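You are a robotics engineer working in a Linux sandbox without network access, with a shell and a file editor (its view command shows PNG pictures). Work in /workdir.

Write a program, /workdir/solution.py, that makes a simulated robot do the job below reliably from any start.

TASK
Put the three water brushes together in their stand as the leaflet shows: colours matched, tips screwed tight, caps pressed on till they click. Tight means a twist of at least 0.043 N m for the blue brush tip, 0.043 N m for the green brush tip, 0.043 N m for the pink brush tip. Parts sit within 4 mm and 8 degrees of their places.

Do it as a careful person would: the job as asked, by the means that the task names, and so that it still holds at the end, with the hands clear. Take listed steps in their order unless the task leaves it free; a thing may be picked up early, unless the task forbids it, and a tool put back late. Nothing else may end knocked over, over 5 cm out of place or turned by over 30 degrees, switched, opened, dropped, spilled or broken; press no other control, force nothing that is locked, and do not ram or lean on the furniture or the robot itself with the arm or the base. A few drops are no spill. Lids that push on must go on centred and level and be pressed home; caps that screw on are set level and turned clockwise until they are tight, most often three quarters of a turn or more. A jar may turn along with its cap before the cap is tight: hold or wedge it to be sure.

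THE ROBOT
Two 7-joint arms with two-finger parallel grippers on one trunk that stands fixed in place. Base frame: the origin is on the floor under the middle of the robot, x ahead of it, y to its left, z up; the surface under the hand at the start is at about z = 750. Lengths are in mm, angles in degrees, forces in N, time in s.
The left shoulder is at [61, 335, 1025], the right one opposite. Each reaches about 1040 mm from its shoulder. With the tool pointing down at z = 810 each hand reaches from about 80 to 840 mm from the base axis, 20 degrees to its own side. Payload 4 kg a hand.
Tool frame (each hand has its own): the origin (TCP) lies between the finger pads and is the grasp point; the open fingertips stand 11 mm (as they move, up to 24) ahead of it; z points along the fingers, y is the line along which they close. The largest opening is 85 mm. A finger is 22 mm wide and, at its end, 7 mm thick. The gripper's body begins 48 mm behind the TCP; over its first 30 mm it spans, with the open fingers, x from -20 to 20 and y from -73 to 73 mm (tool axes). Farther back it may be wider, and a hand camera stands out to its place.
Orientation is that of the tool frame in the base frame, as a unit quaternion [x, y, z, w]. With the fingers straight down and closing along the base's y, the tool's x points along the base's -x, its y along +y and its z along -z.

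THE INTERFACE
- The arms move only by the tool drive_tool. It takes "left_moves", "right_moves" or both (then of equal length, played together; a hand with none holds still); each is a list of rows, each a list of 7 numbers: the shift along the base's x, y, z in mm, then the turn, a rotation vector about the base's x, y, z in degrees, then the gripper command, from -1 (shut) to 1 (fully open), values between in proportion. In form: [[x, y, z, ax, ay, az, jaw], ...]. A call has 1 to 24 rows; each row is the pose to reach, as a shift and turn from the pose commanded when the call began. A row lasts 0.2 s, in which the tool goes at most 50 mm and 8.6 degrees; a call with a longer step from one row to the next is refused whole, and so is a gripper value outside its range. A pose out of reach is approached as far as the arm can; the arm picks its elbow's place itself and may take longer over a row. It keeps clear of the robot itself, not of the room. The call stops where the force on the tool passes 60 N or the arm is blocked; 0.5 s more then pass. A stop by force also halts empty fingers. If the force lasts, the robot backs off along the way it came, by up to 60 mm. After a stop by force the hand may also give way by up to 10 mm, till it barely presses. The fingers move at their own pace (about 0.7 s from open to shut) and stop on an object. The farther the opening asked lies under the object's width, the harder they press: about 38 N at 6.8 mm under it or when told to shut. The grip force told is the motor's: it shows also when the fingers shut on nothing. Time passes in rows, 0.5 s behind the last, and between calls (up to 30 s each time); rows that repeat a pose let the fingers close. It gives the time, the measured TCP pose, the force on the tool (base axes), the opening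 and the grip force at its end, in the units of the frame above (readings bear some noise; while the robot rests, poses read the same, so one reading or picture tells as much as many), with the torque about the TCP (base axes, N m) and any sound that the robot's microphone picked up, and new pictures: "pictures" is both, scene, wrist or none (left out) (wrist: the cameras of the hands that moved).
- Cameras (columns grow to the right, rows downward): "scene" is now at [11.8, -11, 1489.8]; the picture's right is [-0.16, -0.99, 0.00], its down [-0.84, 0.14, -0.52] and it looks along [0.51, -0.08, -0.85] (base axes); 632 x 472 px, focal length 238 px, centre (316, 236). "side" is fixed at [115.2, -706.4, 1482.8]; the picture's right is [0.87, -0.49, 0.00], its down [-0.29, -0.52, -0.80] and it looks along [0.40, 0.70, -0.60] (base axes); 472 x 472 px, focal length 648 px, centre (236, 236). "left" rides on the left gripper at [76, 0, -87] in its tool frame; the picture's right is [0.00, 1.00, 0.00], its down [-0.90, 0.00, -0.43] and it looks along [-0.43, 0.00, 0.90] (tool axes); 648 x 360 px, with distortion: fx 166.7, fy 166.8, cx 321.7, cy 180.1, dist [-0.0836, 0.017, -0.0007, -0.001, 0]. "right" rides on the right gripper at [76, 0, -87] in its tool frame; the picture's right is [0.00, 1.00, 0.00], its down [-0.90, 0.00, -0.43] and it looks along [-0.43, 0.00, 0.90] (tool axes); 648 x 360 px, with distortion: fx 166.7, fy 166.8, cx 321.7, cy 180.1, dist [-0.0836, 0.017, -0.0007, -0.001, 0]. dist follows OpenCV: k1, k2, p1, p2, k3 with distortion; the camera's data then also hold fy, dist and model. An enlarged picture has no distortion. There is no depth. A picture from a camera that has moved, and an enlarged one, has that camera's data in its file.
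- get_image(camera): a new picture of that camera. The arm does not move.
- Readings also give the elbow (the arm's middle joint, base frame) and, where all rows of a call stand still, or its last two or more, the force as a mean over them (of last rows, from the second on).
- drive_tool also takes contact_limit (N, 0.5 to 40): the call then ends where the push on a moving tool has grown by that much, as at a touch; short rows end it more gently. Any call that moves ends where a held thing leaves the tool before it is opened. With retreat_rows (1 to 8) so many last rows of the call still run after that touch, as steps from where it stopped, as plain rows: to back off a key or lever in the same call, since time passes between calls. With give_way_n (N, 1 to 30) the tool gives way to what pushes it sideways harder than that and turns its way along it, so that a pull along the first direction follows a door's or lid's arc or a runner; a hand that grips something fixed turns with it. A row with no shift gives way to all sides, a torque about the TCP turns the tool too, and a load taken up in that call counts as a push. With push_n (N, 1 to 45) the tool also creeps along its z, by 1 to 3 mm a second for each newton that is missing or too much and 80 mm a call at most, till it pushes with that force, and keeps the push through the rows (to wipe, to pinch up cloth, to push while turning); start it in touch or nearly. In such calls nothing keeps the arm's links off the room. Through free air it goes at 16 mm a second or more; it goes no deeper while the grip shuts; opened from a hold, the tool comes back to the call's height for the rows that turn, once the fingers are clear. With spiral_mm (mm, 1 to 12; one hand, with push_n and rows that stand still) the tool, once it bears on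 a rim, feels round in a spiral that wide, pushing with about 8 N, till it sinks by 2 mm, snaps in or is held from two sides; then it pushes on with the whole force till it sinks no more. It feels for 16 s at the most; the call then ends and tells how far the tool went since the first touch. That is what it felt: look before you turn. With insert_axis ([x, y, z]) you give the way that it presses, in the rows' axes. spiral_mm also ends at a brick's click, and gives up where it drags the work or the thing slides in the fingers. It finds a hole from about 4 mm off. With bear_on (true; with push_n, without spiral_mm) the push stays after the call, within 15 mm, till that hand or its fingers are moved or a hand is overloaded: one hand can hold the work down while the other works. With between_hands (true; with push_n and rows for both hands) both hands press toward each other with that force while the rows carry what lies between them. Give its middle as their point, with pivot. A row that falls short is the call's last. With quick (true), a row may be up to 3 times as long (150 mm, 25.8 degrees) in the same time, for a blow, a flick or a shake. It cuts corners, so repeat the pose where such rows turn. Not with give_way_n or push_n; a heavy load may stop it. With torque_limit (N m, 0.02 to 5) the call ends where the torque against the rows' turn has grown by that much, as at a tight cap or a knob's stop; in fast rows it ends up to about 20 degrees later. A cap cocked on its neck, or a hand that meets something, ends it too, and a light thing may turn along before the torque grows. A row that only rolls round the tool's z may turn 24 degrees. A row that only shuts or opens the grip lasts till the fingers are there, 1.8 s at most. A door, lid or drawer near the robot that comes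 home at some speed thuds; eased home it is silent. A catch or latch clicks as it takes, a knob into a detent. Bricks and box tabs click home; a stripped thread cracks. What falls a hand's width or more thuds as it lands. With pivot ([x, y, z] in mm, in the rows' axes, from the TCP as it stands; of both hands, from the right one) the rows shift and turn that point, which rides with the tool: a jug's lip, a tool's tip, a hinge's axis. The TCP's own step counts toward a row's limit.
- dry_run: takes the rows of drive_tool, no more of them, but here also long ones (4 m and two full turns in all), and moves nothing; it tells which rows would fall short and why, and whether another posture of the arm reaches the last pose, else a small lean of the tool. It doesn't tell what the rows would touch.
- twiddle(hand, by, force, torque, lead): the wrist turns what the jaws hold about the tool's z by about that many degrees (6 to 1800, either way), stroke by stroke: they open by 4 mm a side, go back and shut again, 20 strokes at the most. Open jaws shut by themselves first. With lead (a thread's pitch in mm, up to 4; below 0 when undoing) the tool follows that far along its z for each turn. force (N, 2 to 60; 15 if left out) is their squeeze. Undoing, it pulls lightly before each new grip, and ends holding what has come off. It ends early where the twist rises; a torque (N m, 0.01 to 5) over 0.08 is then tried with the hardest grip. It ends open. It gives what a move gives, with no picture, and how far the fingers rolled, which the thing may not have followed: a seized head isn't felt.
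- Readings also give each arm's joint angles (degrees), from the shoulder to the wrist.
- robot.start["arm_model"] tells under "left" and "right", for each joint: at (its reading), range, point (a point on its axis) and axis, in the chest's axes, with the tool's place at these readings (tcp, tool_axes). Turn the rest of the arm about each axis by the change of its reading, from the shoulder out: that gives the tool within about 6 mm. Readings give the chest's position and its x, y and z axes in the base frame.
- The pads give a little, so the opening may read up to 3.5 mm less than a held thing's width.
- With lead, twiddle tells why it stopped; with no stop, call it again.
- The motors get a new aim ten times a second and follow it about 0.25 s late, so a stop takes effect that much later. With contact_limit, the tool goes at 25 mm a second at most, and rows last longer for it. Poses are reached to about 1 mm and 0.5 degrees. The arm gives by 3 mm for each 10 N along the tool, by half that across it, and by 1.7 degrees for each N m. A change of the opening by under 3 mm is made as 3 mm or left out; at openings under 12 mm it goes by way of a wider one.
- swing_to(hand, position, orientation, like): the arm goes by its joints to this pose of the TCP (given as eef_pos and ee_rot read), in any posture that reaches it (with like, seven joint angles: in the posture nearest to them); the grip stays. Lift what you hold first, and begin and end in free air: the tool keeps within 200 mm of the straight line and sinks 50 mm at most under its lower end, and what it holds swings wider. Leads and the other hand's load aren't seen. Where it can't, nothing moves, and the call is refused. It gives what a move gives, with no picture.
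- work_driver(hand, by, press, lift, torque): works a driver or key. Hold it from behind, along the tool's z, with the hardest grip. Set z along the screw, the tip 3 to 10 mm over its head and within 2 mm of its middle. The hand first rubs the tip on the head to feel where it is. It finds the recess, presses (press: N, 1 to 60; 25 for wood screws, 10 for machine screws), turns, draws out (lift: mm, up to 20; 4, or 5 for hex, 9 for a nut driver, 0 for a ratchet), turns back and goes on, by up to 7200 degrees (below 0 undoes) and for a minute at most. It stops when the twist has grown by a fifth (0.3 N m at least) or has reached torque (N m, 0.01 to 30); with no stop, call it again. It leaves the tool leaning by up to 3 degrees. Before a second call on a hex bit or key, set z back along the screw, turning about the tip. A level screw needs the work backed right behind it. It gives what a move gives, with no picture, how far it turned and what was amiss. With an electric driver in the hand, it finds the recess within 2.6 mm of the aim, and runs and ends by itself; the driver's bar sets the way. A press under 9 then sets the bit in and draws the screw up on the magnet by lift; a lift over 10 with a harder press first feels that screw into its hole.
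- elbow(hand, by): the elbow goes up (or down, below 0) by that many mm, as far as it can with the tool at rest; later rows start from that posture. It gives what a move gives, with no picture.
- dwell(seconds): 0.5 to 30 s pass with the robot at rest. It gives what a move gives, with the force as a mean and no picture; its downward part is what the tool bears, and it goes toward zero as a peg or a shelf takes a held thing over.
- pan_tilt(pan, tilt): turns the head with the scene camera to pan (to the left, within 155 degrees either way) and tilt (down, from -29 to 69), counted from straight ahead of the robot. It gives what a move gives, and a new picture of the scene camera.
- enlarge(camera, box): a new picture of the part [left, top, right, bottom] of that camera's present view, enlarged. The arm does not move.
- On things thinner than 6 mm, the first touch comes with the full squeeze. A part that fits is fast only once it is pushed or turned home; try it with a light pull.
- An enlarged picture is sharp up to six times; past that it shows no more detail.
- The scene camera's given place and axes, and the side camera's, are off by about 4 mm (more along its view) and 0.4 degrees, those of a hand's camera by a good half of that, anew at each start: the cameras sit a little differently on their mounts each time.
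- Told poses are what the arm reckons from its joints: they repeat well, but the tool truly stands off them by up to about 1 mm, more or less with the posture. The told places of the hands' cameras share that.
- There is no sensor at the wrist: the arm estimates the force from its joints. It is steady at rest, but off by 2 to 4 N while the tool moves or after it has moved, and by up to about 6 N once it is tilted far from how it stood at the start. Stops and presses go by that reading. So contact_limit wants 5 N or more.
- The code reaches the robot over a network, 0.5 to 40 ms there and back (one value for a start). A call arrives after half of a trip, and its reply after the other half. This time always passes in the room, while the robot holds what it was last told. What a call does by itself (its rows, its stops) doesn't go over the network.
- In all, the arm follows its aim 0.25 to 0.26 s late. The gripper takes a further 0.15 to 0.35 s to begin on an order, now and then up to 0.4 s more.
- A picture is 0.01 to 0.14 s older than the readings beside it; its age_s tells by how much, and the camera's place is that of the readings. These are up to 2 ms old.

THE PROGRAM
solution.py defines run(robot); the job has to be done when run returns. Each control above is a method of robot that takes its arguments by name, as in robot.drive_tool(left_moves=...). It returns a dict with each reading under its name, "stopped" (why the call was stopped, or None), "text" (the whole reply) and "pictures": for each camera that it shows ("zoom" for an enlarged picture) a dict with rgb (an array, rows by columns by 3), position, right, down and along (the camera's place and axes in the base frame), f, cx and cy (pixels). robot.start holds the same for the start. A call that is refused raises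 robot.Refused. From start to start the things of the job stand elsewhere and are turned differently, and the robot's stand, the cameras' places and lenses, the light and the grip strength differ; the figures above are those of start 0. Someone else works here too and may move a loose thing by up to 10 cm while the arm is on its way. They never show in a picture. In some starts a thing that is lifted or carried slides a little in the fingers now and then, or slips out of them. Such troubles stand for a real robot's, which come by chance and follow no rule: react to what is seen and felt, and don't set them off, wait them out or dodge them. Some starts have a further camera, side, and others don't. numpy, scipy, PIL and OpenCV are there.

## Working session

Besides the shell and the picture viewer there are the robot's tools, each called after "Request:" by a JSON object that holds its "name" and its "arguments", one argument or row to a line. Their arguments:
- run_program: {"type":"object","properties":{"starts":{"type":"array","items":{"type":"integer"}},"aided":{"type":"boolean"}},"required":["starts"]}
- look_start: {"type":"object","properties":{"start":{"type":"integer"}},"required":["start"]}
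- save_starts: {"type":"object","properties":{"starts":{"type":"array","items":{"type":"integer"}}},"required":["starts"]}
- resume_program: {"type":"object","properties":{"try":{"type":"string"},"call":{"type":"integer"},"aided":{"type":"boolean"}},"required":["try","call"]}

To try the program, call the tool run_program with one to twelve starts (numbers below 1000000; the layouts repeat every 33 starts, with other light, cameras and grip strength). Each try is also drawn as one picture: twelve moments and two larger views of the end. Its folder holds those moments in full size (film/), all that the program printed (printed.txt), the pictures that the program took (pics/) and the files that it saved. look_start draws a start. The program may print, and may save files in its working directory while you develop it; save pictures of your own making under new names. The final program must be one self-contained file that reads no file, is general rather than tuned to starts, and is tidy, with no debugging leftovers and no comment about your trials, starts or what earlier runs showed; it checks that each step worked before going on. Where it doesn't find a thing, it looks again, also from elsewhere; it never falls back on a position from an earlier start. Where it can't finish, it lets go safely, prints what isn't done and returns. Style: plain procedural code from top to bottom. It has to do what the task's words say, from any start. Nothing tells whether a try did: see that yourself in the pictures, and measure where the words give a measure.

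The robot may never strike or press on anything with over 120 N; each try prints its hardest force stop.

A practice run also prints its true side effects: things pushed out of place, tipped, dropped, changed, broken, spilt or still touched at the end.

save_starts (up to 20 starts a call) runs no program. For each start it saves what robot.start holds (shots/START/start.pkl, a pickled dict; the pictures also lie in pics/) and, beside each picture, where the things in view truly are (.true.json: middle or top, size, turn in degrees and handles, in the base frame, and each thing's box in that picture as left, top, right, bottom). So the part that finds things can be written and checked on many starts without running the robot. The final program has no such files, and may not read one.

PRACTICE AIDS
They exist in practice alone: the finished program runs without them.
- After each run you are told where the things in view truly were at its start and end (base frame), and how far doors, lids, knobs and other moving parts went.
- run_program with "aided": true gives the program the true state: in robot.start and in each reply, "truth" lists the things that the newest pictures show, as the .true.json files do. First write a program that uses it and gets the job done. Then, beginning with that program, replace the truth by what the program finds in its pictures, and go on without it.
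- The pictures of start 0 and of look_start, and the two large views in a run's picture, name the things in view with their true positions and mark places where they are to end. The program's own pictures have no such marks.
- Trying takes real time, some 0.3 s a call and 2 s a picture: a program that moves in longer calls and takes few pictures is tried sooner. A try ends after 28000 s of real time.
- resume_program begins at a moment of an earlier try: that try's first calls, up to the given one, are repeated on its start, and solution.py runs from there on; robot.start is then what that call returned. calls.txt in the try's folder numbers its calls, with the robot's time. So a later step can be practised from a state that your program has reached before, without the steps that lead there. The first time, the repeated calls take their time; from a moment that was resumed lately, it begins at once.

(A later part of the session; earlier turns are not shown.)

```bash
cd /workdir && cat dev/src/20_arms.py dev/src/30_move.py
```

```text
# ---------------------------------------------------------------- the arms' kinematics

def learn_arm(start, hand):
    """The arm's joints and tool as they stand with all joint angles at zero."""
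    model = start["arm_model"][hand]
    points = np.array(list(model["point"]) + [model["tcp"]], float)
    axes = np.array(model["axis"], float)
    tool = np.array(model["tool_axes"], float).T
    for i in range(7):
        R = turn(axes[i], -model["at"][i])
        points[i + 1:] = (points[i + 1:] - points[i]) @ R.T + points[i]
        axes[i + 1:] = axes[i + 1:] @ R.T
        tool = R @ tool
    return {"points": points + start["chest position"], "axes": np.round(axes), "tool": np.round(tool),
            "range": np.array(model["range"], float)}


def chain(arm, q):
    """For rows of joint angles: the joints' places (the last is the TCP), their axes, the tool's axes."""
    q = np.atleast_2d(q)
    R = np.broadcast_to(np.eye(3), (len(q), 3, 3))
    places, axes = [np.broadcast_to(arm["points"][0], (len(q), 3))], []
    for i in range(7):
        axes.append(R @ arm["axes"][i])
        R = R @ turn(arm["axes"][i], q[:, i])
        places.append(places[-1] + R @ (arm["points"][i + 1] - arm["points"][i]))
    return np.stack(places, 1), np.stack(axes, 1), R @ arm["tool"]


def follow(arm, q, p, R, steps=5):
    """Moves postures by the least joint motion till the tool is at (p, R); also tells which get there."""
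    q = np.array(np.atleast_2d(q), float)
    for _ in range(steps):
        places, axes, tool = chain(arm, q)
        miss = np.c_[(p - places[:, 7]) / 300, np.radians(rotvec(R @ tool.transpose(0, 2, 1)))]
        J = np.concatenate([np.cross(axes, places[:, 7:] - places[:, :7]) / 300, axes], 2)
        step = J @ np.linalg.solve(J.transpose(0, 2, 1) @ J + 1e-4 * np.eye(6), miss[..., None])
        q += np.degrees(np.clip(step[..., 0], -0.4, 0.4))
    return q, (norm(miss) < 0.004) & (joint_room(arm, q) > 2)


def joint_room(arm, q):
    """Degrees that the joint nearest to its end has left."""
    return np.minimum(q - arm["range"][:, 0], arm["range"][:, 1] - q).min(-1)


def postures(arm, p, R, swivels=(-55, -35, -17, 0, 17, 35, 55)):
    """Elbow-up postures for many tool poses: (which pose, joint angles)."""
    p, R = np.reshape(p, (-1, 3)), np.reshape(R, (-1, 3, 3))
    heights = arm["points"][[1, 3, 5, 7], 2]
    upper, fore, hand = np.diff(heights)
    wrist = p - hand * R[:, :, 2] - np.r_[arm["points"][0, :2], heights[0]]
    which = np.repeat(np.flatnonzero((norm(wrist) < upper + fore - 4) & (norm(wrist) > 250)), len(swivels))
    swivel = np.radians(np.resize(swivels, len(which)))[:, None]
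    wrist, span = wrist[which], norm(wrist[which])[:, None]
    axes = frame(wrist, UP + 0.01 * EX)
    along = (upper ** 2 - fore ** 2 + span ** 2) / (2 * span)
    out = np.cos(swivel) * axes[:, :, 0] + np.sin(swivel) * axes[:, :, 1]
    elbow = along * axes[:, :, 2] + np.sqrt(upper ** 2 - along ** 2) * out
    found = []
    for shoulder in (1, -1):
        q1, q2 = bearing(shoulder * elbow), shoulder * angle_between(elbow, UP)
        R2 = turn(UP, q1) @ turn(EY, q2)
        forearm = np.einsum("nji,nj->ni", R2, wrist - elbow)
        q3, q4 = bearing(forearm), angle_between(forearm, UP)
        rest = (R2 @ turn(UP, q3) @ turn(EY, q4)).transpose(0, 2, 1) @ R[which] @ arm["tool"].T
        for bend in (1, -1):
            q5, q6 = bearing(bend * rest[:, :, 2]), bend * angle_between(rest[:, :, 2], UP)
            q7 = bearing(bend * rest[:, 2] * [-1, 1, 1])
            found.append(np.c_[q1, q2, q3, q4, q5, q6, q7] * arm["axes"].sum(1))
    which, q = np.tile(which, 4), np.concatenate(found)
    keep = joint_room(arm, q) > 4
    if not keep.any():
        return which[keep], q[keep]
    which = which[keep]
    q, reached = follow(arm, q[keep], p[which], R[which], 4)
    return which[reached], q[reached]


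def awkwardness(arm, q):
    """Cost of postures near a joint's end, with a straight wrist or elbow, or with the elbow swung low."""
    q = np.atleast_2d(q)
    return (4 * np.maximum(22 - joint_room(arm, q), 0) + 3 * np.maximum(25 - np.abs(q[:, 5]), 0)
            + 2 * np.maximum(35 - q[:, 3], 0) + 0.5 * np.maximum(np.abs(q[:, 1]) - 55, 0)
            + 1.5 * np.maximum(12 - np.abs(q[:, 1]), 0) + 0.15 * np.abs(q[:, 0]) + 0.1 * np.abs(q[:, 4]))


def joint_travel(q0, q1):
    d = np.abs(q1 - q0) * [1.3, 1.3, 1.2, 1.2, 1.0, 1.0, 0.8]
    return 0.6 * d.max(-1) + 0.4 * norm(d)


# ---------------------------------------------------------------- the robot's outline

def finger_end(opening):
    """How far the fingertips stand ahead of the TCP."""
    return FINGER_END - 57 + np.sqrt(57 ** 2 - (opening / 2 - 6.4) ** 2)


def hand_balls(opening, fine=False):
    """Balls (x, y, z, radius; tool frame) that cover the hand; fine ones follow the fingers closely."""
    y, z = opening / 2, finger_end(opening)
    if fine:
        finger = [(x, y + 3.5, z - back, 3.5) for x in (-8, -3, 3, 8) for back in (3.2, 8, 14, 20, 27, 34)]
        finger += [(x, y + out, z - 0.2, 0.2) for x in (-10.8, -4, 4, 10.8) for out in (0.2, 6.8)]
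        finger += [(x, y + 9.5 + 0.3 * back, z - 9.5 - back, 3.5) for x in (-4.5, 4.5) for back in (0, 5, 10, 16, 22)]
        finger += [(x, y + out, z - back, 9) for x in (-5, 5) for out, back in ((8, 42), (18, 42), (27, 47))]
        finger += [(x, 0.6 * y + 37, z - 64, 12) for x in (-3, 3)] + [(x, 14, -62, 15) for x in (-6, 6)]
    else:
        finger = [(0, y + 4, z - 10, 13), (0, y + 7, z - 27, 14), (0, y + 19, z - 47, 19), (0, 0.6 * y + 35, z - 66, 18),
                  (0, 16, -68, 25)]
    finger = np.array(finger + [(0, 0.25 * y + 50, z - 90, 16), (0, 22, -85, 24), (58, 28, -151, 28)], float)
    body = [(0, 0, -back, 42) for back in (122, 150, 185, 220, 255)]
    body += [(-42, 0, -92, 19), (-42, 0, -110, 19), (80, 0, -97, 22), (52, 0, -113, 13), (58, 0, -151, 28)]
    return np.concatenate([finger, finger * [1, -1, 1, 1], body])


def arm_balls(arm, q, tool_balls):
    """Centres and radii of balls that cover the arm and what is fixed to its tool."""
    places, _, R = chain(arm, q)
    links = [places[:, 1] + t * (places[:, 3] - places[:, 1]) for t in np.linspace(0.3, 1, 5)]
    links += [places[:, 3] + t * (places[:, 5] - places[:, 3]) for t in np.linspace(0.2, 1, 5)]
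    tool = places[:, 7:] + tool_balls[:, :3] @ R.transpose(0, 2, 1)
    return np.concatenate([np.stack(links, 1), tool], 1), np.r_[[56] * 5, [50] * 4, 58, tool_balls[:, 3]]


def ball_gap(centres, radii, other_centres, other_radii):
    """Least gap between each set of balls and one other set."""
    square = (centres ** 2).sum(-1)[..., None] + (other_centres ** 2).sum(-1) - 2 * centres @ other_centres.T
    return (np.sqrt(np.maximum(square, 0)) - radii[:, None] - other_radii).min((-1, -2))


def trunk_solids(job):
    """The mast, the head and the arms' feet."""
    solids = [rod(np.array([-40.0, 0, 0]), np.eye(3), 45, 700, 1450), rod(np.zeros(3), np.eye(3), 110, 1420, 1580)]
    for hand in HANDS:
        shoulder = job["arm"][hand]["points"][1]
        solids.append(rod(shoulder, np.eye(3), 55, -300, 50))
    return solids


def tool_balls(job, hand):
    """The hand as it is now, with what it holds."""
    balls = hand_balls(job["now"][hand + "_width"])
    part = job["held"].get(hand)
    if part is not None:
        heights = np.linspace(6, length(part) - 6, 5)[:, None]
        balls = np.r_[balls, np.c_[part["grip_p"] + heights * part["grip_R"][:, 2], np.full(5, 11.0)]]
    return balls


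def free_room(job, hand, q, balls, alone=False):
    """Least gap of postures to the room, the trunk and the other arm (if alone, as that stands when parked)."""
    other = OTHER[hand]
    other_q = job["parked"][other] if alone else joints(job, other)
    other_centres, other_radii = arm_balls(job["arm"][other], other_q, tool_balls(job, other))
    centres, radii = arm_balls(job["arm"][hand], q, balls)
    gap = np.minimum(clearance(centres[:, 9:], radii[9:], room_solids(job)),
                     clearance(centres[:, 4:], radii[4:], trunk_solids(job)) - 15)
    gap = np.minimum(gap, (centres[:, :9, 2] - radii[:9]).min(1) - job["table_z"] - 60)
    if job["board"] is not None:
        gap = np.minimum(gap, clearance(centres[:, :9], radii[:9], [leaflet_solid(job)]))
    return np.minimum(gap, ball_gap(centres, radii, other_centres[0], other_radii) - 20)


# ---------------------------------------------------------------- moving

def note(job, reply):
    """Keeps the newest readings."""
    job["now"].update({name: value for name, value in reply.items() if name != "pictures"})
    if reply.get("heard"):
        job["heard"] += " %s" % reply["heard"]
    for hand, part in job["held"].items():
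        p, R = tool_pose(job, hand)
        part["p"], part["R"] = p + R @ part["grip_p"], R @ part["grip_R"]
    return reply


def joints(job, hand):
    return np.array(job["now"][hand + "_joint angles"], float)


def tool_pose(job, hand):
    now = job["now"]
    return np.array(now[hand + "_eef_pos"], float), Rotation.from_quat(now[hand + "_ee_rot"]).as_matrix()


def jaw_for(opening):
    return float(np.clip(2 * opening / FULL_OPENING - 1, -1, 1))


def set_jaw(job, hand, opening):
    """Drives the fingers to an opening and returns the opening that they reach."""
    job["jaw"][hand] = jaw_for(opening)
    note(job, job["robot"].drive_tool(**{hand + "_moves": [[0, 0, 0, 0, 0, 0, job["jaw"][hand]]]}))
    return job["now"][hand + "_width"]


def drive(job, hand, p, R=None, step=25.0, rest=0, **options):
    """Moves the tool in a straight line, by step mm a row; returns the last reply."""
    p0, R0 = job["aim"][hand]
    R = R0 if R is None else R
    shift, swing = p - p0, rotvec(R @ R0.T)
    count = int(max(norm(shift) / step, norm(swing) / 6)) + 1
    calls = -(-count // (24 - rest))
    count = -(-count // calls)
    shares = np.minimum(np.arange(1, count + rest + 1), count)[:, None] / (count * calls)
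    rows = np.c_[shares * shift, shares * swing, np.full(len(shares), job["jaw"][hand])].tolist()
    for call in range(calls):
        reply = note(job, job["robot"].drive_tool(**{hand + "_moves": rows}, **options))
        if reply["stopped"]:
            break
    at, axes = tool_pose(job, hand)
    if reply["stopped"] or norm(at - p) > 6 or norm(rotvec(axes @ R.T)) > 3:
        share = (at - p0) @ shift / max(shift @ shift, 1e-6)
        on_line = p0 + share * shift, from_rotvec(np.clip(share, 0, 1) * swing) @ R0
        close = norm(at - on_line[0]) < 2.5 and norm(rotvec(axes @ on_line[1].T)) < 1.5
        job["aim"][hand] = on_line if close else (at, axes)
    else:
        job["aim"][hand] = p, R
    return reply


def go(job, hand, p, R=None, **options):
    """A straight move that has to get there."""
    reply = drive(job, hand, p, R, **options)
    if reply["stopped"] or norm(tool_pose(job, hand)[0] - p) > 3:
        raise Setback("the %s hand did not get where it should: %s" % (hand, reply["stopped"] or "out of reach"))


def between(q0, q1, count):
    return q0[..., None, :] + np.linspace(0, 1, count)[:, None] * (q1 - q0)[..., None, :]


def find_way(job, hand, goal, margin=18.0):
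    """Postures that lead to the goal through free air, keeping the tool near its straight line."""
    arm, start, balls = job["arm"][hand], joints(job, hand), tool_balls(job, hand)
    ends = chain(arm, [start, goal])[0][:, 7]
    end_gaps = np.minimum(free_room(job, hand, [start, goal], balls) - 1.5, margin)
    straight_weight = 1.0 if job["held"].get(hand) is not None else 0.25
    random = np.random.default_rng(len(job["now"]["text"]) + int(job["now"]["time_s"] * 10))
    for tries, spread, stops in ((1, 0, 1), (120, 14, 2), (250, 28, 2), (400, 45, 3)):
        ways = np.repeat(between(start, goal, stops + 2)[None], tries, 0)
        ways[:, 1:-1] += spread * (random.normal(size=(tries, 1, 7)) + 0.5 * random.normal(size=(tries, stops, 7)))
        if spread:
            pulled = ways[:tries * 2 // 3, 1:-1]
            wanted = between(ends[0], ends[1], stops + 2)[1:-1] + random.uniform(0, 5 * spread, (len(pulled), 1, 1)) * UP
            pulled[:] = bring_tcp(arm, pulled.reshape(-1, 7), wanted.reshape(-1, 3)).reshape(pulled.shape)
        ways = ways[(joint_room(arm, ways[:, 1:-1]) > 2).all(1)]
        path = between(ways[:, :-1], ways[:, 1:], 6).reshape(len(ways), -1, 7)
        tcp = chain(arm, path.reshape(-1, 7))[0][:, 7].reshape(len(ways), -1, 3)
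        detour = norm(np.diff(tcp, axis=1)).sum(1) - norm(ends[1] - ends[0])
        cost = joint_travel(ways[:, :-1], ways[:, 1:]).sum(1) + straight_weight * detour
        if not spread and straight_weight * detour.max(initial=0) > 90:
            continue
        for way in ways[np.argsort(cost)[:150]]:
            path = np.concatenate([between(a, b, int(joint_travel(a, b) / 1.5) + 2) for a, b in zip(way, way[1:])])
            needed = np.minimum(margin, np.minimum(end_gaps[0] + 0.8 * joint_travel(path, start),
                                                   end_gaps[1] + 0.8 * joint_travel(path, goal)))
            if all((free_room(job, hand, path[::n], balls) >= needed[::n]).all() for n in (7, 1)):
                return way if spread else way[[0, -1]]
    raise Setback("no free way for the %s arm" % hand)


def bring_tcp(arm, q, p):
    """Moves postures till the TCP is at p, however the tool points."""
    for _ in range(6):
        places, axes, _ = chain(arm, q)
        J = np.cross(axes, places[:, 7:] - places[:, :7])
        step = J @ np.linalg.solve(J.transpose(0, 2, 1) @ J + 400 * np.eye(3), (p - places[:, 7])[..., None])
        q = q + np.degrees(np.clip(step[..., 0], -0.3, 0.3))
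    return q


def swing_through(job, hand, way):
    """Goes by the joints along the postures, in legs that bulge little."""
    arm = job["arm"][hand]
    for q0, q1 in zip(way, way[1:]):
        tcp = chain(arm, between(q0, q1, 9))[0][:, 7]
        bulge = max(norm(tcp - between(tcp[0], tcp[-1], 9)).max() / 80, (tcp[[0, -1], 2].min() - tcp[:, 2].min()) / 25)
        legs = int(max(np.sqrt(bulge), np.abs(q1 - q0).max() / 150)) + 1
        for q in between(q0, q1, legs + 1)[1:]:
            places, _, R = chain(arm, q)
            try:
                reply = note(job, job["robot"].swing_to(
                    hand=hand, position=places[0, 7].tolist(), like=q.tolist(),
                    orientation=Rotation.from_matrix(R[0]).as_quat().tolist()))
            except job["robot"].Refused:
                return False
            job["aim"][hand] = tool_pose(job, hand) if reply["stopped"] else (places[0, 7], R[0])
            if reply["stopped"]:
                raise Setback("the %s arm was stopped on its way: %s" % (hand, reply["stopped"]))
            if np.abs(joints(job, hand) - q).max() > 20:
                return False
    return True


def travel(job, hand, goal):
    """Takes the arm to a posture through free air."""
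    for margin in (18.0, 26.0, 36.0):
        if joint_travel(joints(job, hand), goal) < 0.7 or swing_through(job, hand, find_way(job, hand, goal, margin)):
            return
        note(job, job["robot"].dwell(seconds=0.5))
    raise Setback("the %s arm did not take the way that was planned" % hand)


def best_posture(job, hand, p, R, extra_cost=0.0, margin=18.0):
    """The easiest free posture for any of the tool poses."""
    arm, p, R = job["arm"][hand], np.reshape(p, (-1, 3)), np.reshape(R, (-1, 3, 3))
    extra_cost, best, least = np.broadcast_to(extra_cost, len(p)), None, np.inf
    for poses in np.array_split(np.argsort(extra_cost), -(-len(p) // 40)):
        if extra_cost[poses[0]] > least - 50:
            break
        which, q = postures(arm, p[poses], R[poses])
        cost = extra_cost[poses][which] + awkwardness(arm, q) + 0.4 * joint_travel(joints(job, hand), q)
        for batch in np.array_split(np.argsort(cost), len(q) // 60 + 1):
            batch = batch[cost[batch] < least]
            free = batch[free_room(job, hand, q[batch], tool_balls(job, hand)) > margin] if len(batch) else []
            if len(free):
                best, least = q[free[0]], cost[free[0]]
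    if best is None:
        raise Setback("the %s arm can't reach a pose that is needed" % hand)
    return best


def park(job, hand):
    """Takes the hand to its own side, out of the other's way and out of the head's view."""
    if hand not in job["parked"]:
        p = np.tile([230.0, 560.0 * SIDE[hand], job["table_z"] + 330], (8, 1))
        job["parked"][hand] = best_posture(job, hand, p, frame(np.tile(-UP, (8, 1)), heading(np.arange(8) * 45.0)))
    if joint_travel(joints(job, hand), job["parked"][hand]) > 8:
        travel(job, hand, job["parked"][hand])
```

```bash
cd /workdir && cat dev/src/40_see.py
```

```text
# ---------------------------------------------------------------- pictures

HUES = {"blue": (-0.69, 0.72), "green": (-0.77, -0.64), "pink": (0.88, 0.47)}


def chroma(rgb):
    return np.log((rgb[..., [0, 2]] + 8) / (rgb[..., 1:2] + 8))


def likeness(rgb, paint):
    """How well colours go with a paint, from 0 to 1."""
    red, blue = np.moveaxis(chroma(rgb), -1, 0)
    if paint in HUES:
        a, b = HUES[paint]
        value = (a * red + b * blue - 1.2 * np.abs(a * blue - b * red)) / 0.45
    elif paint == "wood":
        value = (red - blue - 0.04) / 0.2
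    elif paint == "brown":
        value = np.minimum((red - 0.1) / 0.15, 1 - blue / 0.2)
    else:
        value = np.log(200 / (rgb.mean(-1) + 8)) / 1.8
    return np.clip(value, 0, 1)


def camera_pose(shot):
    return np.array(shot["position"], float), frame(np.array(shot["along"], float), np.array(shot["right"], float))


def learn_camera(job, name, shot):
    """Keeps a camera's lens, colour cast and place (a hand's camera: in the tool frame)."""
    p, R = camera_pose(shot)
    if name in HANDS:
        at, axes = tool_pose(job, name)
        p, R = (p - at) @ axes, axes.T @ R
    colours = shot["rgb"].reshape(-1, 3).astype(float)
    red, blue = np.median(chroma(colours[(colours.min(1) > 50) & (colours.max(1) < 250)]), 0)
    job["cameras"][name] = {"p": p, "R": R, "f": shot["f"], "c": np.array([shot["cx"], shot["cy"]]),
                            "dist": shot.get("dist", np.zeros(2))[:2], "size": np.array(shot["rgb"].shape[1::-1]),
                            "gains": np.exp([-red, 0, -blue]), "error": np.zeros(3)}


def camera_now(job, name):
    camera = job["cameras"][name]
    at, axes = tool_pose(job, name) if name in HANDS else (np.zeros(3), np.eye(3))
    return at + axes @ camera["p"], axes @ camera["R"]


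def robot_balls(job, eye):
    """Balls that cover what the robot hides from an eye."""
    balls = []
    for hand in HANDS:
        centres, radii = arm_balls(job["arm"][hand], joints(job, hand), hand_balls(job["now"][hand + "_width"], True))
        centres = centres[0]
        centres[10:] += tool_pose(job, hand)[0] - chain(job["arm"][hand], joints(job, hand))[0][0, 7]
        balls.append(np.c_[centres, radii])
    balls = np.concatenate(balls)
    return balls[norm(balls[:, :3] - eye) > balls[:, 3] + 20]


def as_picture(job, name, shot):
    camera = job["cameras"][name]
    p, R = camera_pose(shot)
    p = p + camera_now(job, name)[1] @ camera["error"]
    return {"camera": name, "time": job["now"]["time_s"], "p": p, "R": R,
            "f": shot["f"], "c": np.array([shot["cx"], shot["cy"]]) - 0.5,
            "rgb": cv2.GaussianBlur((shot["rgb"] * camera["gains"]).astype(np.float32), (0, 0), 0.7),
            "balls": robot_balls(job, p), "doubt": 0.3 if name in HANDS else 2.0}


def raw_pixels(job, name, points):
    camera = job["cameras"][name]
    p, R = camera_now(job, name)
    rays = (points - p) @ R
    flat = rays[..., :2] / np.maximum(rays[..., 2:], 0.4 * norm(rays)[..., None])
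    square = (flat ** 2).sum(-1, keepdims=True)
    return camera["c"] + camera["f"] * flat * (1 + camera["dist"][0] * square + camera["dist"][1] * square ** 2)


def enlarged(job, name, centre, zoom):
    size = job["cameras"][name]["size"]
    span = np.round(size / zoom)
    corner = np.clip(np.round(centre - span / 2), 0, size - span)
    reply = job["robot"].enlarge(camera=name, box=[int(v) for v in (*corner, *(corner + span))])
    return as_picture(job, name, reply["pictures"]["zoom"])


def look(job, name, points, margin):
    """The closest picture that shows the points, and margin mm round them."""
    pixels = raw_pixels(job, name, np.reshape(points, (-1, 1, 3)) + margin * np.r_[np.eye(3), -np.eye(3)]).reshape(-1, 2)
    zoom = (job["cameras"][name]["size"] / np.ptp(pixels, axis=0)).min()
    return enlarged(job, name, (pixels.min(0) + pixels.max(0)) / 2, np.clip(zoom, 1.6, 6))


def look_over(job, name, points, zoom):
    """Pictures that together show the area which the points span."""
    size = job["cameras"][name]["size"]
    pixels = np.clip(raw_pixels(job, name, points), 0.12 * size * [name in HANDS, 0], size * [0.88 if name in HANDS else 1, 1])
    low, high, span = pixels.min(0), pixels.max(0), 0.92 * size / zoom
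    counts = np.ceil((high - low) / span).astype(int).clip(1)
    shares = [(np.arange(count) + 0.5) / count for count in counts]
    return [enlarged(job, name, low + (high - low) * [u, v], zoom) for u in shares[0] for v in shares[1]]


def project(picture, points):
    """Pixels and depths of points."""
    rays = (points - picture["p"]) @ picture["R"]
    return picture["c"] + picture["f"] * rays[..., :2] / np.maximum(rays[..., 2:], 1.0), rays[..., 2]


def colours_at(image, pixels):
    pixels = pixels.astype(np.float32)
    return cv2.remap(image, pixels[..., 0], pixels[..., 1], cv2.INTER_LINEAR, borderMode=cv2.BORDER_REPLICATE)


def in_picture(picture, pixels, border=0.0):
    return ((pixels >= border) & (pixels <= np.array(picture["rgb"].shape[1::-1]) - 1 - border)).all(-1)


# ---------------------------------------------------------------- fitting outlines to pictures

def known_things(job):
    return [one for one in (job["board"], job["stand"]) if one is not None] + job["parts"]


def behind_balls(eye, points, balls):
    rays = unit(points - eye)
    along = np.minimum(rays @ (balls[:, :3] - eye).T, norm(points - eye)[:, None]).clip(0)
    square = norm(balls[:, :3] - eye) ** 2 - 2 * along * (rays @ (balls[:, :3] - eye).T) + along ** 2
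    return (square < balls[:, 3] ** 2).any(1)


def behind_piece(eye, points, one, solid):
    """Which points are hidden by a piece of a thing."""
    eye, points = (eye - one["p"]) @ one["R"], (points - one["p"]) @ one["R"]
    rays = unit(points - eye)
    near = norm(np.cross(rays, solid["centre"] - eye)) < solid["reach"]
    normals, offsets = solid["planes"][:, :3], solid["planes"][:, 3]
    start, end = normals @ eye + offsets, (points - rays)[near] @ normals.T + offsets
    share = start / np.where(np.abs(start - end) < 1e-9, 1e-9, start - end)
    enter = np.where(end < start, share, 0).max(1, initial=0)
    leave = np.where(end < start, 1, share).min(1, initial=1)
    near[near] = enter < leave
    return near


def outline(picture, one, solid, others):
    """Points on the part of a piece's outline that is in sight, and the outline's normals in the picture."""
    points = one["p"] + solid["points"] @ one["R"].T
    pixels, depth = project(picture, points)
    if depth.min() < 10:
        lines = (points[:, None] + np.linspace(0, 1, 12)[:, None, None, None] * (points - points[:, None])).reshape(-1, 3)
        points = lines[project(picture, lines)[1] > 30]
        pixels, depth = project(picture, points)
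    if len(points) < 4:
        return np.zeros((0, 3)), np.zeros((0, 2))
    first = cv2.convexHull(pixels.astype(np.float32), returnPoints=False)[:, 0]
    second = np.roll(first, -1)
    way = np.r_[0, np.cumsum(norm(pixels[second] - pixels[first]))]
    stops = np.arange(1.5, way[-1], 4.0)
    side = np.searchsorted(way, stops) - 1
    a, b, share = first[side], second[side], (stops - way[side]) / np.diff(way)[side]
    shown = in_picture(picture, pixels[a] + share[:, None] * (pixels[b] - pixels[a]), 4)
    a, b, share = a[shown], b[shown], share[shown]
    share = share * depth[a] / (share * depth[a] + (1 - share) * depth[b])
    points = points[a] + share[:, None] * (points[b] - points[a])
    normals = unit(pixels[b] - pixels[a])[:, ::-1] * [1, -1]
    hidden = behind_balls(picture["p"], points, picture["balls"]) if one["kind"] != "pads" else np.zeros(len(a), bool)
    for other in others:
        for cover in shape(other["kind"], other["colour"]):
            if other is not one or cover is not solid:
                hidden |= behind_piece(picture["p"], points, other, cover)
    return points[~hidden], normals[~hidden]


def edges_across(picture, pixels, normals, paint, reach):
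    """Offsets and strengths (0 to 1) of the edges that lie up to reach pixels off an outline."""
    steps = np.arange(-reach - 3, reach + 4.0)
    spots = pixels[:, None] + steps[:, None] * normals[:, None]
    along = 1.5 * normals[:, None, ::-1] * [1, -1]
    rgb = sum(colours_at(picture["rgb"], spots + side * along) for side in (-1, 0, 1)) / 3
    slope = norm(rgb[:, 3:-1] - rgb[:, 1:-3])
    before, peak, after = slope[:, :-2], slope[:, 1:-1], slope[:, 2:]
    offsets = steps[3:-3] + np.clip((before - after) / np.minimum(2 * (before - 2 * peak + after), -1e-6), -0.5, 0.5)
    contrast = peak / (rgb[:, 3:-3].mean(-1) + 25)
    strength = np.where((peak >= before) & (peak > after), contrast ** 2 / (contrast ** 2 + 0.06 ** 2), 0)
    if paint in ("white", "clear"):
        return offsets, strength * np.clip(1.6 - 3 * norm(chroma(rgb[:, 1:-5])), 0.1, 1)
    alike = likeness(rgb, paint)
    return offsets, strength * np.clip(2.5 * (alike[:, :-6] - alike[:, 6:]), 0, 1)


def leeway(things, pictures, pivot, axes, shifts, turns):
    """Things that move as one in a fit: by about shifts (mm) along the axes and turns about them."""
    moves = np.zeros((6, 6))
    moves[:3, :3], moves[3:, 3:] = axes * shifts, axes * np.radians(turns)
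    return {"things": things, "pictures": pictures, "pivot": np.array(pivot, float), "moves": moves,
            "poses": [(one["p"], one["R"]) for one in things], "amounts": np.zeros(6)}


def move_group(group, amounts):
    shift, swing = np.split(group["moves"] @ amounts, 2)
    R = Rotation.from_rotvec(swing).as_matrix()
    for one, (p0, R0) in zip(group["things"], group["poses"]):
        one["p"], one["R"] = group["pivot"] + shift + R @ (p0 - group["pivot"]), R @ R0
    group["amounts"] = amounts


def viewpoint(picture):
    """Pictures from one viewpoint share the error of their camera's place."""
    return picture["camera"], picture["time"] if picture["camera"] in HANDS else None


def sightings(job, groups, views, reach):
    """For each piece in each picture: the edges near its outline, and how the outline moves with the unknowns."""
    fitted = [one for group in groups for one in group["things"]]
    things = fitted + [one for one in known_things(job) if not any(one is other for other in fitted)]
    found = []
    for g, group in enumerate(groups):
        for picture in group["pictures"]:
            k = 6 * len(groups) + 3 * views.index(viewpoint(picture))
            others = [one for one in things if one["state"] != "held" or picture["time"] == job["now"]["time_s"]]
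            for one in group["things"]:
                for solid in shape(one["kind"], one["colour"]):
                    points, normals = outline(picture, one, solid, others) if solid["paint"] else ([], [])
                    if len(points) < 3:
                        continue
                    pixels, depth = project(picture, points)
                    scale = picture["f"] / np.median(depth)
                    pull = np.c_[picture["f"] * normals, -((pixels - picture["c"]) * normals).sum(1)] / depth[:, None]
                    pull = pull @ picture["R"].T
                    rates = np.zeros((len(points), 6 * len(groups) + 3 * len(views)))
                    lever = points - group["pivot"] - group["moves"][:3] @ group["amounts"]
                    rates[:, 6 * g:6 * g + 6] = np.c_[pull, np.cross(lever, pull)] @ group["moves"]
                    rates[:, k:k + 3] = -pull * picture["doubt"]
                    offsets, strength = edges_across(picture, pixels, normals, solid["paint"], int(reach * scale) + 3)
                    found.append({"group": group, "picture": picture, "thing": one, "paint": solid["paint"], "scale": scale,
                                  "rates": rates, "offsets": offsets, "strength": strength, "pixels": pixels})
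    return found


def best_edges(seen, expected, width):
    """For each outline point the likeliest edge's offset, and its weight."""
    match = seen["strength"] * np.exp(-0.5 * ((seen["offsets"] - expected[:, None]) / width) ** 2)
    best = np.arange(len(match)), match.argmax(1)
    return seen["offsets"][best], match[best]


def fit(job, groups, reach=4.0):
    """Moves the groups, and the cameras a little, till their outlines lie on the pictures' edges.

    Each group gets a "match": the share of its outline that has an edge under it.
    """
    pictures = list({id(picture): picture for group in groups for picture in group["pictures"]}.values())
    places, views = [picture["p"] for picture in pictures], list(dict.fromkeys(map(viewpoint, pictures)))
    unknowns = np.r_[np.concatenate([group["amounts"] for group in groups]), np.zeros(3 * len(views))]
    for widest, narrowest in ((reach, reach / 3), (reach / 2, 0.2), (0.4, 0.1)):
        found = sightings(job, groups, views, 1.5 * widest)
        step, swells = np.zeros(len(unknowns)), np.zeros(len(found))
        for width in np.geomspace(widest, narrowest, 6):
            stiffness, load, fitted = np.eye(len(unknowns)), -unknowns, []
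            for seen, swell in zip(found, swells):
                rates = seen["rates"]
                offsets, weights = best_edges(seen, rates @ step + swell, 0.8 + width * seen["scale"])
                weights = weights / (1.5 + 0.5 * width * seen["scale"]) ** 2
                firmness = weights.sum() + 1 / (0.3 + 0.1 * seen["scale"]) ** 2
                mean_rate, mean_offset = weights @ rates / firmness, weights @ offsets / firmness
                stiffness = stiffness + (rates.T * weights) @ (rates - mean_rate)
                load = load + (rates.T * weights) @ (offsets - mean_offset)
                fitted.append((mean_rate, mean_offset))
            step = np.linalg.solve(stiffness, load)
            swells = [mean_offset - mean_rate @ step for mean_rate, mean_offset in fitted]
        unknowns = unknowns + step
        for group, amounts in zip(groups, unknowns[:6 * len(groups)].reshape(-1, 6)):
            move_group(group, amounts)
        errors = dict(zip(views, unknowns[6 * len(groups):].reshape(-1, 3)))
        for picture, place in zip(pictures, places):
            picture["p"] = place + picture["doubt"] * errors[viewpoint(picture)]
    for seen, swell in zip(found, swells):
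        seen["weights"] = best_edges(seen, seen["rates"] @ step + swell, 0.8 + 0.15 * seen["scale"])[1]
    for group in groups:
        weights = np.concatenate([seen["weights"] for seen in found if seen["group"] is group] + [np.zeros(10)])
        group["match"] = weights.mean()
    for picture, place in zip(pictures, places):
        picture["shift"], picture["p"] = picture["p"] - place, place
    return found
```

```bash
cd /workdir && cat dev/src/50_find.py dev/src/60_survey.py
```

```text
# ---------------------------------------------------------------- finding things in pictures

LEAST_MATCH = {"barrel": 0.45, "tip": 0.4, "cap": 0.52}


def top_view(pictures, p, R, low, high, step, covers=()):
    """Pictures from one viewpoint, laid out on the level plane of frame (p, R); covers are (thing, piece) pairs."""
    x, y = np.meshgrid(np.arange(low[0], high[0], step), np.arange(low[1], high[1], step))
    points = p + np.stack([x, y, 0 * x], -1) @ R.T
    rgb, shown = np.zeros(points.shape, np.float32), np.zeros(x.shape, bool)
    for picture in pictures:
        pixels, depth = project(picture, points)
        colours, inside = colours_at(picture["rgb"], pixels), in_picture(picture, pixels) & (depth > 0)
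        both = inside & shown
        if both.sum() > 50:
            colours *= np.median(rgb[both].sum(-1) / (colours[both].sum(-1) + 1))
        rgb[inside & ~shown] = colours[inside & ~shown]
        shown |= inside
    eye, grid = pictures[0]["p"], points[1::3, 1::3]
    hidden = behind_balls(eye, grid.reshape(-1, 3), pictures[0]["balls"])
    for one, solid in covers:
        hidden |= behind_piece(eye, grid.reshape(-1, 3), one, solid)
    hidden = cv2.resize(hidden.reshape(grid.shape[:2]).astype(np.float32), x.shape[::-1])
    return {"points": points, "rgb": rgb, "shown": shown & (hidden < 0.05), "step": step, "R": R, "eye": eye}


def matches(view, layers, score_of, angles, count=1, apart=15.0):
    """The best places of a template in a top view, as (score, point, direction).

    score_of gets a function that gives a layer's mean over a rectangle (x, y, length, width) of the template.
    """
    rows, columns = view["shown"].shape
    size, step = int(np.hypot(rows, columns)), view["step"]
    best, best_angle = np.full((rows, columns), -9.0), np.zeros((rows, columns))
    for angle in angles:
        axes = turn(UP, angle)[:2, :2]
        warp = np.c_[axes, np.array([columns, rows]) / 2 - axes @ [size / 2, size / 2]]
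        turned = {name: cv2.warpAffine(layer.astype(np.float32), warp, (size, size), flags=cv2.INTER_LINEAR | cv2.WARP_INVERSE_MAP)
                  for name, layer in layers.items()}

        def mean(name, x, y, long, wide):
            blurred = cv2.blur(turned[name], (int(long / step) | 1, int(wide / step) | 1))
            return np.roll(blurred, (-round(y / step), -round(x / step)), (0, 1))

        score = cv2.warpAffine(score_of(mean), warp, (columns, rows))
        best_angle[score > best], best = angle, np.maximum(best, score)
    found = []
    for _ in range(count):
        peak = np.unravel_index(best.argmax(), best.shape)
        found.append((best[peak], view["points"][peak], view["R"] @ heading(best_angle[peak])))
        best[norm(view["points"] - view["points"][peak]) < apart] = -9
    return found


def paint_layers(view, paints):
    return {paint: likeness(view["rgb"], paint) * view["shown"] for paint in paints}


def board_template(mean):
    """Wood up to the leaflet's foot, none round it, and paper behind it."""
    half = LEAFLET_FOOT / 2
    rim = mean("wood", -half - 14, 0, 20, 440) + sum(mean("wood", 0, y, 300, 24) for y in (-246, 246))
    return (mean("wood", 0, 0, LEAFLET_FOOT, BOARD_WIDTH) - 0.2 * rim - 0.3 * mean("wood", half + 50, 0, 90, 380)
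            + 0.2 * mean("bright", half + 90, 0, 160, 380))


def stand_template(mean):
    dots = sum(mean(name, *(SOCKETS[name] + DOT_OFFSET)[:2], 9, 9) for name in COLOURS)
    return mean("brown", 0, 0, 66, 204) + dots / 3


def barrel_template(mean):
    return mean("paint", 0, 0, 80, 13) - 0.2 * mean("paint", 0, 0, 100, 40)


def tip_template(mean):
    return mean("paint", 0, 0, 23, 9) - 0.3 * np.maximum(mean("paint", -21, 0, 8, 9), mean("paint", 21, 0, 8, 9))


def cap_template(mean):
    """A grey tube whose ends are lighter than what lies round them, on all sides but one."""
    steps = [mean("light", x, 0, 7, 11) - mean("light", *around)
             for x in (-27, 27) for around in ((x, -16, 9, 5), (x, 16, 9, 5), (1.5 * x, 0, 5, 13))]
    steps = np.sort(np.minimum(steps, 0.35), 0)
    tube = mean("light", 0, 0, 42, 9) - (mean("light", 0, -14, 46, 4) + mean("light", 0, 14, 46, 4)) / 2
    return 2 * steps[1] + 0.7 * steps.mean(0) + np.clip(tube, -0.2, 0.1) + 2 * (mean("grey", 0, 0, 62, 9) - 1)


def spot_board(job, picture):
    view = top_view([picture], (job["table_z"] + BOARD_THICKNESS) * UP, np.eye(3), (-50, -800), (1200, 800), 5.0)
    bright = view["rgb"].min(-1) > 1.1 * np.median(view["rgb"].min(-1)[view["shown"]])
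    layers = paint_layers(view, ["wood"]) | {"bright": bright & view["shown"]}
    score, point, direction = matches(view, layers, board_template, np.arange(0, 360, 3))[0]
    return thing("board", point - direction * LEAFLET_FOOT / 2, frame(UP, direction)) if score > 0.35 else None


def fit_fixtures(job, things, pictures, shift, lift, reach):
    """Fits the board or the stand, or both; the parts that are in the stand go with it."""
    groups = []
    for one in things:
        carried = in_stand(job) if one["kind"] == "stand" else []
        pivot = one["p"] + (one["kind"] == "board") * one["R"][:, 0] * LEAFLET_FOOT / 2
        groups.append(leeway([one] + carried, pictures, pivot, np.eye(3), [shift, shift, lift], [0, 0, 0.4 * shift]))
    fit(job, groups, reach)
    return min(group["match"] for group in groups)


def spot_stand(job, pictures):
    """The stand's pose from its dots, or None."""
    board = job["board"]
    view = top_view(pictures, board["p"] + 2 * STAND_HALF[2] * UP, board["R"], (-60, -380), (420, 380), 2.0,
                    [(board, shape("board", None)[1])])
    score, point, direction = matches(view, paint_layers(view, COLOURS + ("brown",)), stand_template, np.arange(0, 360, 3))[0]
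    return (point, frame(UP, direction)) if score > 0.9 else None


def floor_height(job, points):
    """Height of the board or the table under points."""
    board = job["board"]
    x, y, _ = np.moveaxis((points - board["p"]) @ board["R"], -1, 0)
    return np.where((x > 0) & (x < BOARD_DEPTH) & (np.abs(y) < BOARD_WIDTH / 2), board["p"][2], job["table_z"])


def lying(job, kind, colour, eye, point, direction):
    """A part as it would lie where the ray from an eye through a point meets it."""
    ray = unit(point - eye)
    centre = point + ray * (job["board"]["p"][2] + WIDTHS[kind] / 2 - point[2]) / ray[2]
    centre = point + ray * (floor_height(job, centre) + WIDTHS[kind] / 2 - point[2]) / ray[2]
    slope = 0.2 if kind == "tip" and colour != "blue" else 0.0
    axis = unit(direction - slope * UP)
    return thing(kind, centre + 4 * slope * UP - axis * {"barrel": 42, "tip": 12.5, "cap": 30.5}[kind], frame(axis, UP), colour)


def lying_leeway(part, pictures, shift=5.0, lift=2.0):
    level = frame(UP, part["R"][:, 2] + 1e-6 * EX)
    turns = [0.5, 2, 6] if part["kind"] == "barrel" else [0, 6, 8]
    return leeway([part], pictures, middle(part), level, [shift, shift, lift], turns)


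def better_way_round(job, parts, pictures, reach):
    """Of guesses at one part, the one that fits the pictures best; it gets that match."""
    for part in parts:
        group = lying_leeway(part, pictures)
        fit(job, [group], reach)
        part["match"] = group["match"]
    return max(parts, key=lambda part: part["match"])


def overlaps(job, part):
    """Whether a part would lie in a thing that is known."""
    line = part["p"] + np.linspace(4, length(part) - 4, 12)[:, None] * part["R"][:, 2]
    return clearance(line, 0, standing_solids(job)) < -1


def spot_parts(job, pictures, kind, colour, count, area):
    """Likely new parts of one sort within an area, in pictures from one viewpoint; the likeliest first."""
    board = job["board"]
    area = ((area - board["p"]) @ board["R"])[:, :2]
    covers = [(one, solid) for one in known_things(job) for solid in shape(one["kind"], one["colour"])
              if solid["paint"] != "wood" and (one["kind"] != "board" or solid["paint"] is None)]
    view = top_view(pictures, board["p"] + 2 * UP, board["R"], area.min(0) - 30, area.max(0) + 30, 1.5, covers)
    view["shown"] &= (view["points"] - board["p"]) @ board["R"][:, 0] > -TABLE_RIM
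    if kind == "cap":
        red, blue = np.moveaxis(chroma(view["rgb"]), -1, 0)
        layers = {"light": np.log((view["rgb"][..., 2] + 10) / 300) * view["rgb"].any(-1),
                  "grey": np.clip(2 - np.hypot(red, blue) / 0.12, 0, 1) * view["shown"]}
    else:
        layers = {"paint": paint_layers(view, [colour])[colour]}
    template, least = {"barrel": (barrel_template, 0.45), "tip": (tip_template, 0.3), "cap": (cap_template, 0.1)}[kind]
    found = []
    for score, point, direction in matches(view, layers, template, np.arange(0, 180, 7.5), count, 15 if kind == "cap" else 50):
        if score > least:
            guesses = [lying(job, kind, colour, view["eye"], point, way * direction) for way in (1, -1)]
            part = better_way_round(job, guesses, pictures, 4.0)
            part["score"] = score
            if part["match"] > LEAST_MATCH[kind]:
                found.append(part)
    return sorted(found, key=lambda part: -part["match"] - 0.5 * part["score"])


# ---------------------------------------------------------------- looking about

def begin(robot):
    job = {"robot": robot, "now": {}, "heard": "", "held": {}, "parked": {}, "cameras": {},
           "table_z": TABLE_HEIGHT, "board": None, "stand": None, "parts": []}
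    note(job, robot.start)
    job["arm"] = {hand: learn_arm(robot.start, hand) for hand in HANDS}
    job["aim"] = {hand: tool_pose(job, hand) for hand in HANDS}
    job["jaw"] = {hand: 1.0 for hand in HANDS}
    for name in HANDS + ("scene",):
        learn_camera(job, name, robot.start["pictures"][name])
    return job


def trusted(pictures, doubt=0.01):
    """The pictures, with another doubt (mm) about their camera's place."""
    return [picture | {"doubt": doubt} for picture in pictures]


def calibrate(job, hand):
    """Learns how far a hand's camera stands off its told place, from where it sees the open pads."""
    p, R = tool_pose(job, hand)
    pictures = trusted([look(job, hand, p + side * (FULL_OPENING / 2 + 3) * R[:, 1], 24) for side in (1, -1)])
    pads = thing("pads", p, R)
    group = leeway([pads], pictures, p, R, [3, 3, 3], [0.2, 0.2, 0.2])
    fit(job, [group], 6)
    if group["match"] > 0.55:
        job["cameras"][hand]["error"] += (p - pads["p"]) @ camera_now(job, hand)[1]
    return group["match"] > 0.55


def turn_head(job, point):
    camera = job["cameras"]["scene"]
    ray = point - camera["p"]
    reply = note(job, job["robot"].pan_tilt(pan=float(bearing(ray)), tilt=float(min(angle_between(ray, UP) - 90, 68))))
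    camera["p"], camera["R"] = camera_pose(reply["pictures"]["scene"])
    return as_picture(job, "scene", reply["pictures"]["scene"])


def on_board(job, x, y):
    return job["board"]["p"] + job["board"]["R"] @ [x, y, 0]


def work_area(job):
    return np.array([on_board(job, x, y) for x in (-TABLE_RIM, 450) for y in (-420, 420)])


def around(job, point, half):
    return point + corners([-half, -half, 0], [half, half, 0]) @ job["board"]["R"].T


def nearer_first(job, point):
    """The hands, in the order of their fitness for work at a point."""
    out = {hand: joint_travel(joints(job, hand), job["parked"][hand]) > 8 for hand in HANDS}
    return sorted(HANDS, key=lambda hand: norm(point - job["arm"][hand]["points"][1]) - 80 * out[hand])


def bring_camera(job, point, far, part=None):
    """Takes a hand's camera to where it looks down on a point from about far mm; returns that hand."""
    lean, way, spin, pitch, more = combinations((0, 15, 30), range(0, 360, 60), range(0, 360, 45), (0, 18), (0, 45, 100))
    rays = np.sin(np.radians(lean))[:, None] * heading(way) - np.cos(np.radians(lean))[:, None] * UP
    R = frame(rays, heading(spin)) @ turn(EY, pitch)
    p = point - (far + more)[:, None] * rays - R @ HAND_CAMERA
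    sight = clearance(point - np.arange(40, 160, 20)[:, None] * rays[:, None], 0, standing_solids(job, part))
    cost = 1.2 * lean + 0.6 * more + 4 * np.maximum(20 - sight, 0)
    keep = (lean > 0) | (way == 0)
    for hand in nearer_first(job, point):
        try:
            park(job, OTHER[hand])
            travel(job, hand, best_posture(job, hand, p[keep], R[keep], cost[keep]))
            return hand
        except Setback:
            continue
    raise Setback("no hand's camera can be brought over a place")


def find_board(job):
    for pan in (0, 45, -45, 90, -90):
        job["board"] = spot_board(job, turn_head(job, 480 * heading(pan) + job["table_z"] * UP))
        if job["board"] is not None:
            turn_head(job, work_area(job).mean(0))
            pictures = look_over(job, "scene", work_area(job), 4.5)
            if fit_fixtures(job, [job["board"]], trusted(pictures), 10, 0, 12) > 0.25:
                return pictures
    raise Setback("the board was not found")


def find_stand(job, pictures):
    """Finds the stand anew, wherever it is now; what is in it has gone along."""
    pose, stand = spot_stand(job, pictures), job["stand"]
    if pose is None:
        return False
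    if stand is None:
        stand = job["stand"] = thing("stand", *pose)
    R = pose[1] @ stand["R"].T
    for one in in_stand(job) + [stand]:
        one["p"], one["R"] = pose[0] + R @ (one["p"] - stand["p"]), R @ one["R"]
    return fit_fixtures(job, [stand], trusted(pictures), 5, 0, 4) > 0.3


def missing(job):
    """Kind and colour of each part whose place isn't known."""
    wanted = [(kind, colour) for kind in ("barrel", "tip") for colour in COLOURS] + 3 * [("cap", None)]
    for part in job["parts"]:
        wanted.remove((part["kind"], part["colour"]))
    return wanted


def add_parts(job, pictures, area):
    for kind, colour in dict.fromkeys(missing(job)):
        for part in spot_parts(job, pictures, kind, colour, 8 if kind == "cap" else 2, area):
            if (kind, colour) in missing(job) and not overlaps(job, part):
                job["parts"].append(part)


def first_survey(job):
    """Finds the board and the stand, learns where the head's camera truly is, and spots the parts."""
    for hand in HANDS:
        done = calibrate(job, hand)
        park(job, hand)
        if not done:
            calibrate(job, hand)
    far = find_board(job)
    find_stand(job, far)
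    hand = bring_camera(job, on_board(job, 200, 0), 300)
    near = look_over(job, hand, np.array([on_board(job, x, y) for x in (-20, LEAFLET_FOOT) for y in (-260, 260)]), 2.6)
    fit_fixtures(job, [job["board"]], trusted(near), 10, 4, 14)
    if not find_stand(job, near):
        raise Setback("the stand was not found")
    fit_fixtures(job, [job["board"], job["stand"]], trusted(near), 2, 1, 2)
    job["table_z"] = job["board"]["p"][2] - BOARD_THICKNESS
    doubted = trusted(far, 8.0)
    fit_fixtures(job, [job["board"], job["stand"]], doubted, 0, 0, 14)
    job["cameras"]["scene"]["error"] += doubted[0]["shift"] @ job["cameras"]["scene"]["R"]
    add_parts(job, [picture | {"p": picture["p"] + doubted[0]["shift"]} for picture in far], work_area(job))
    add_parts(job, near, work_area(job))
```

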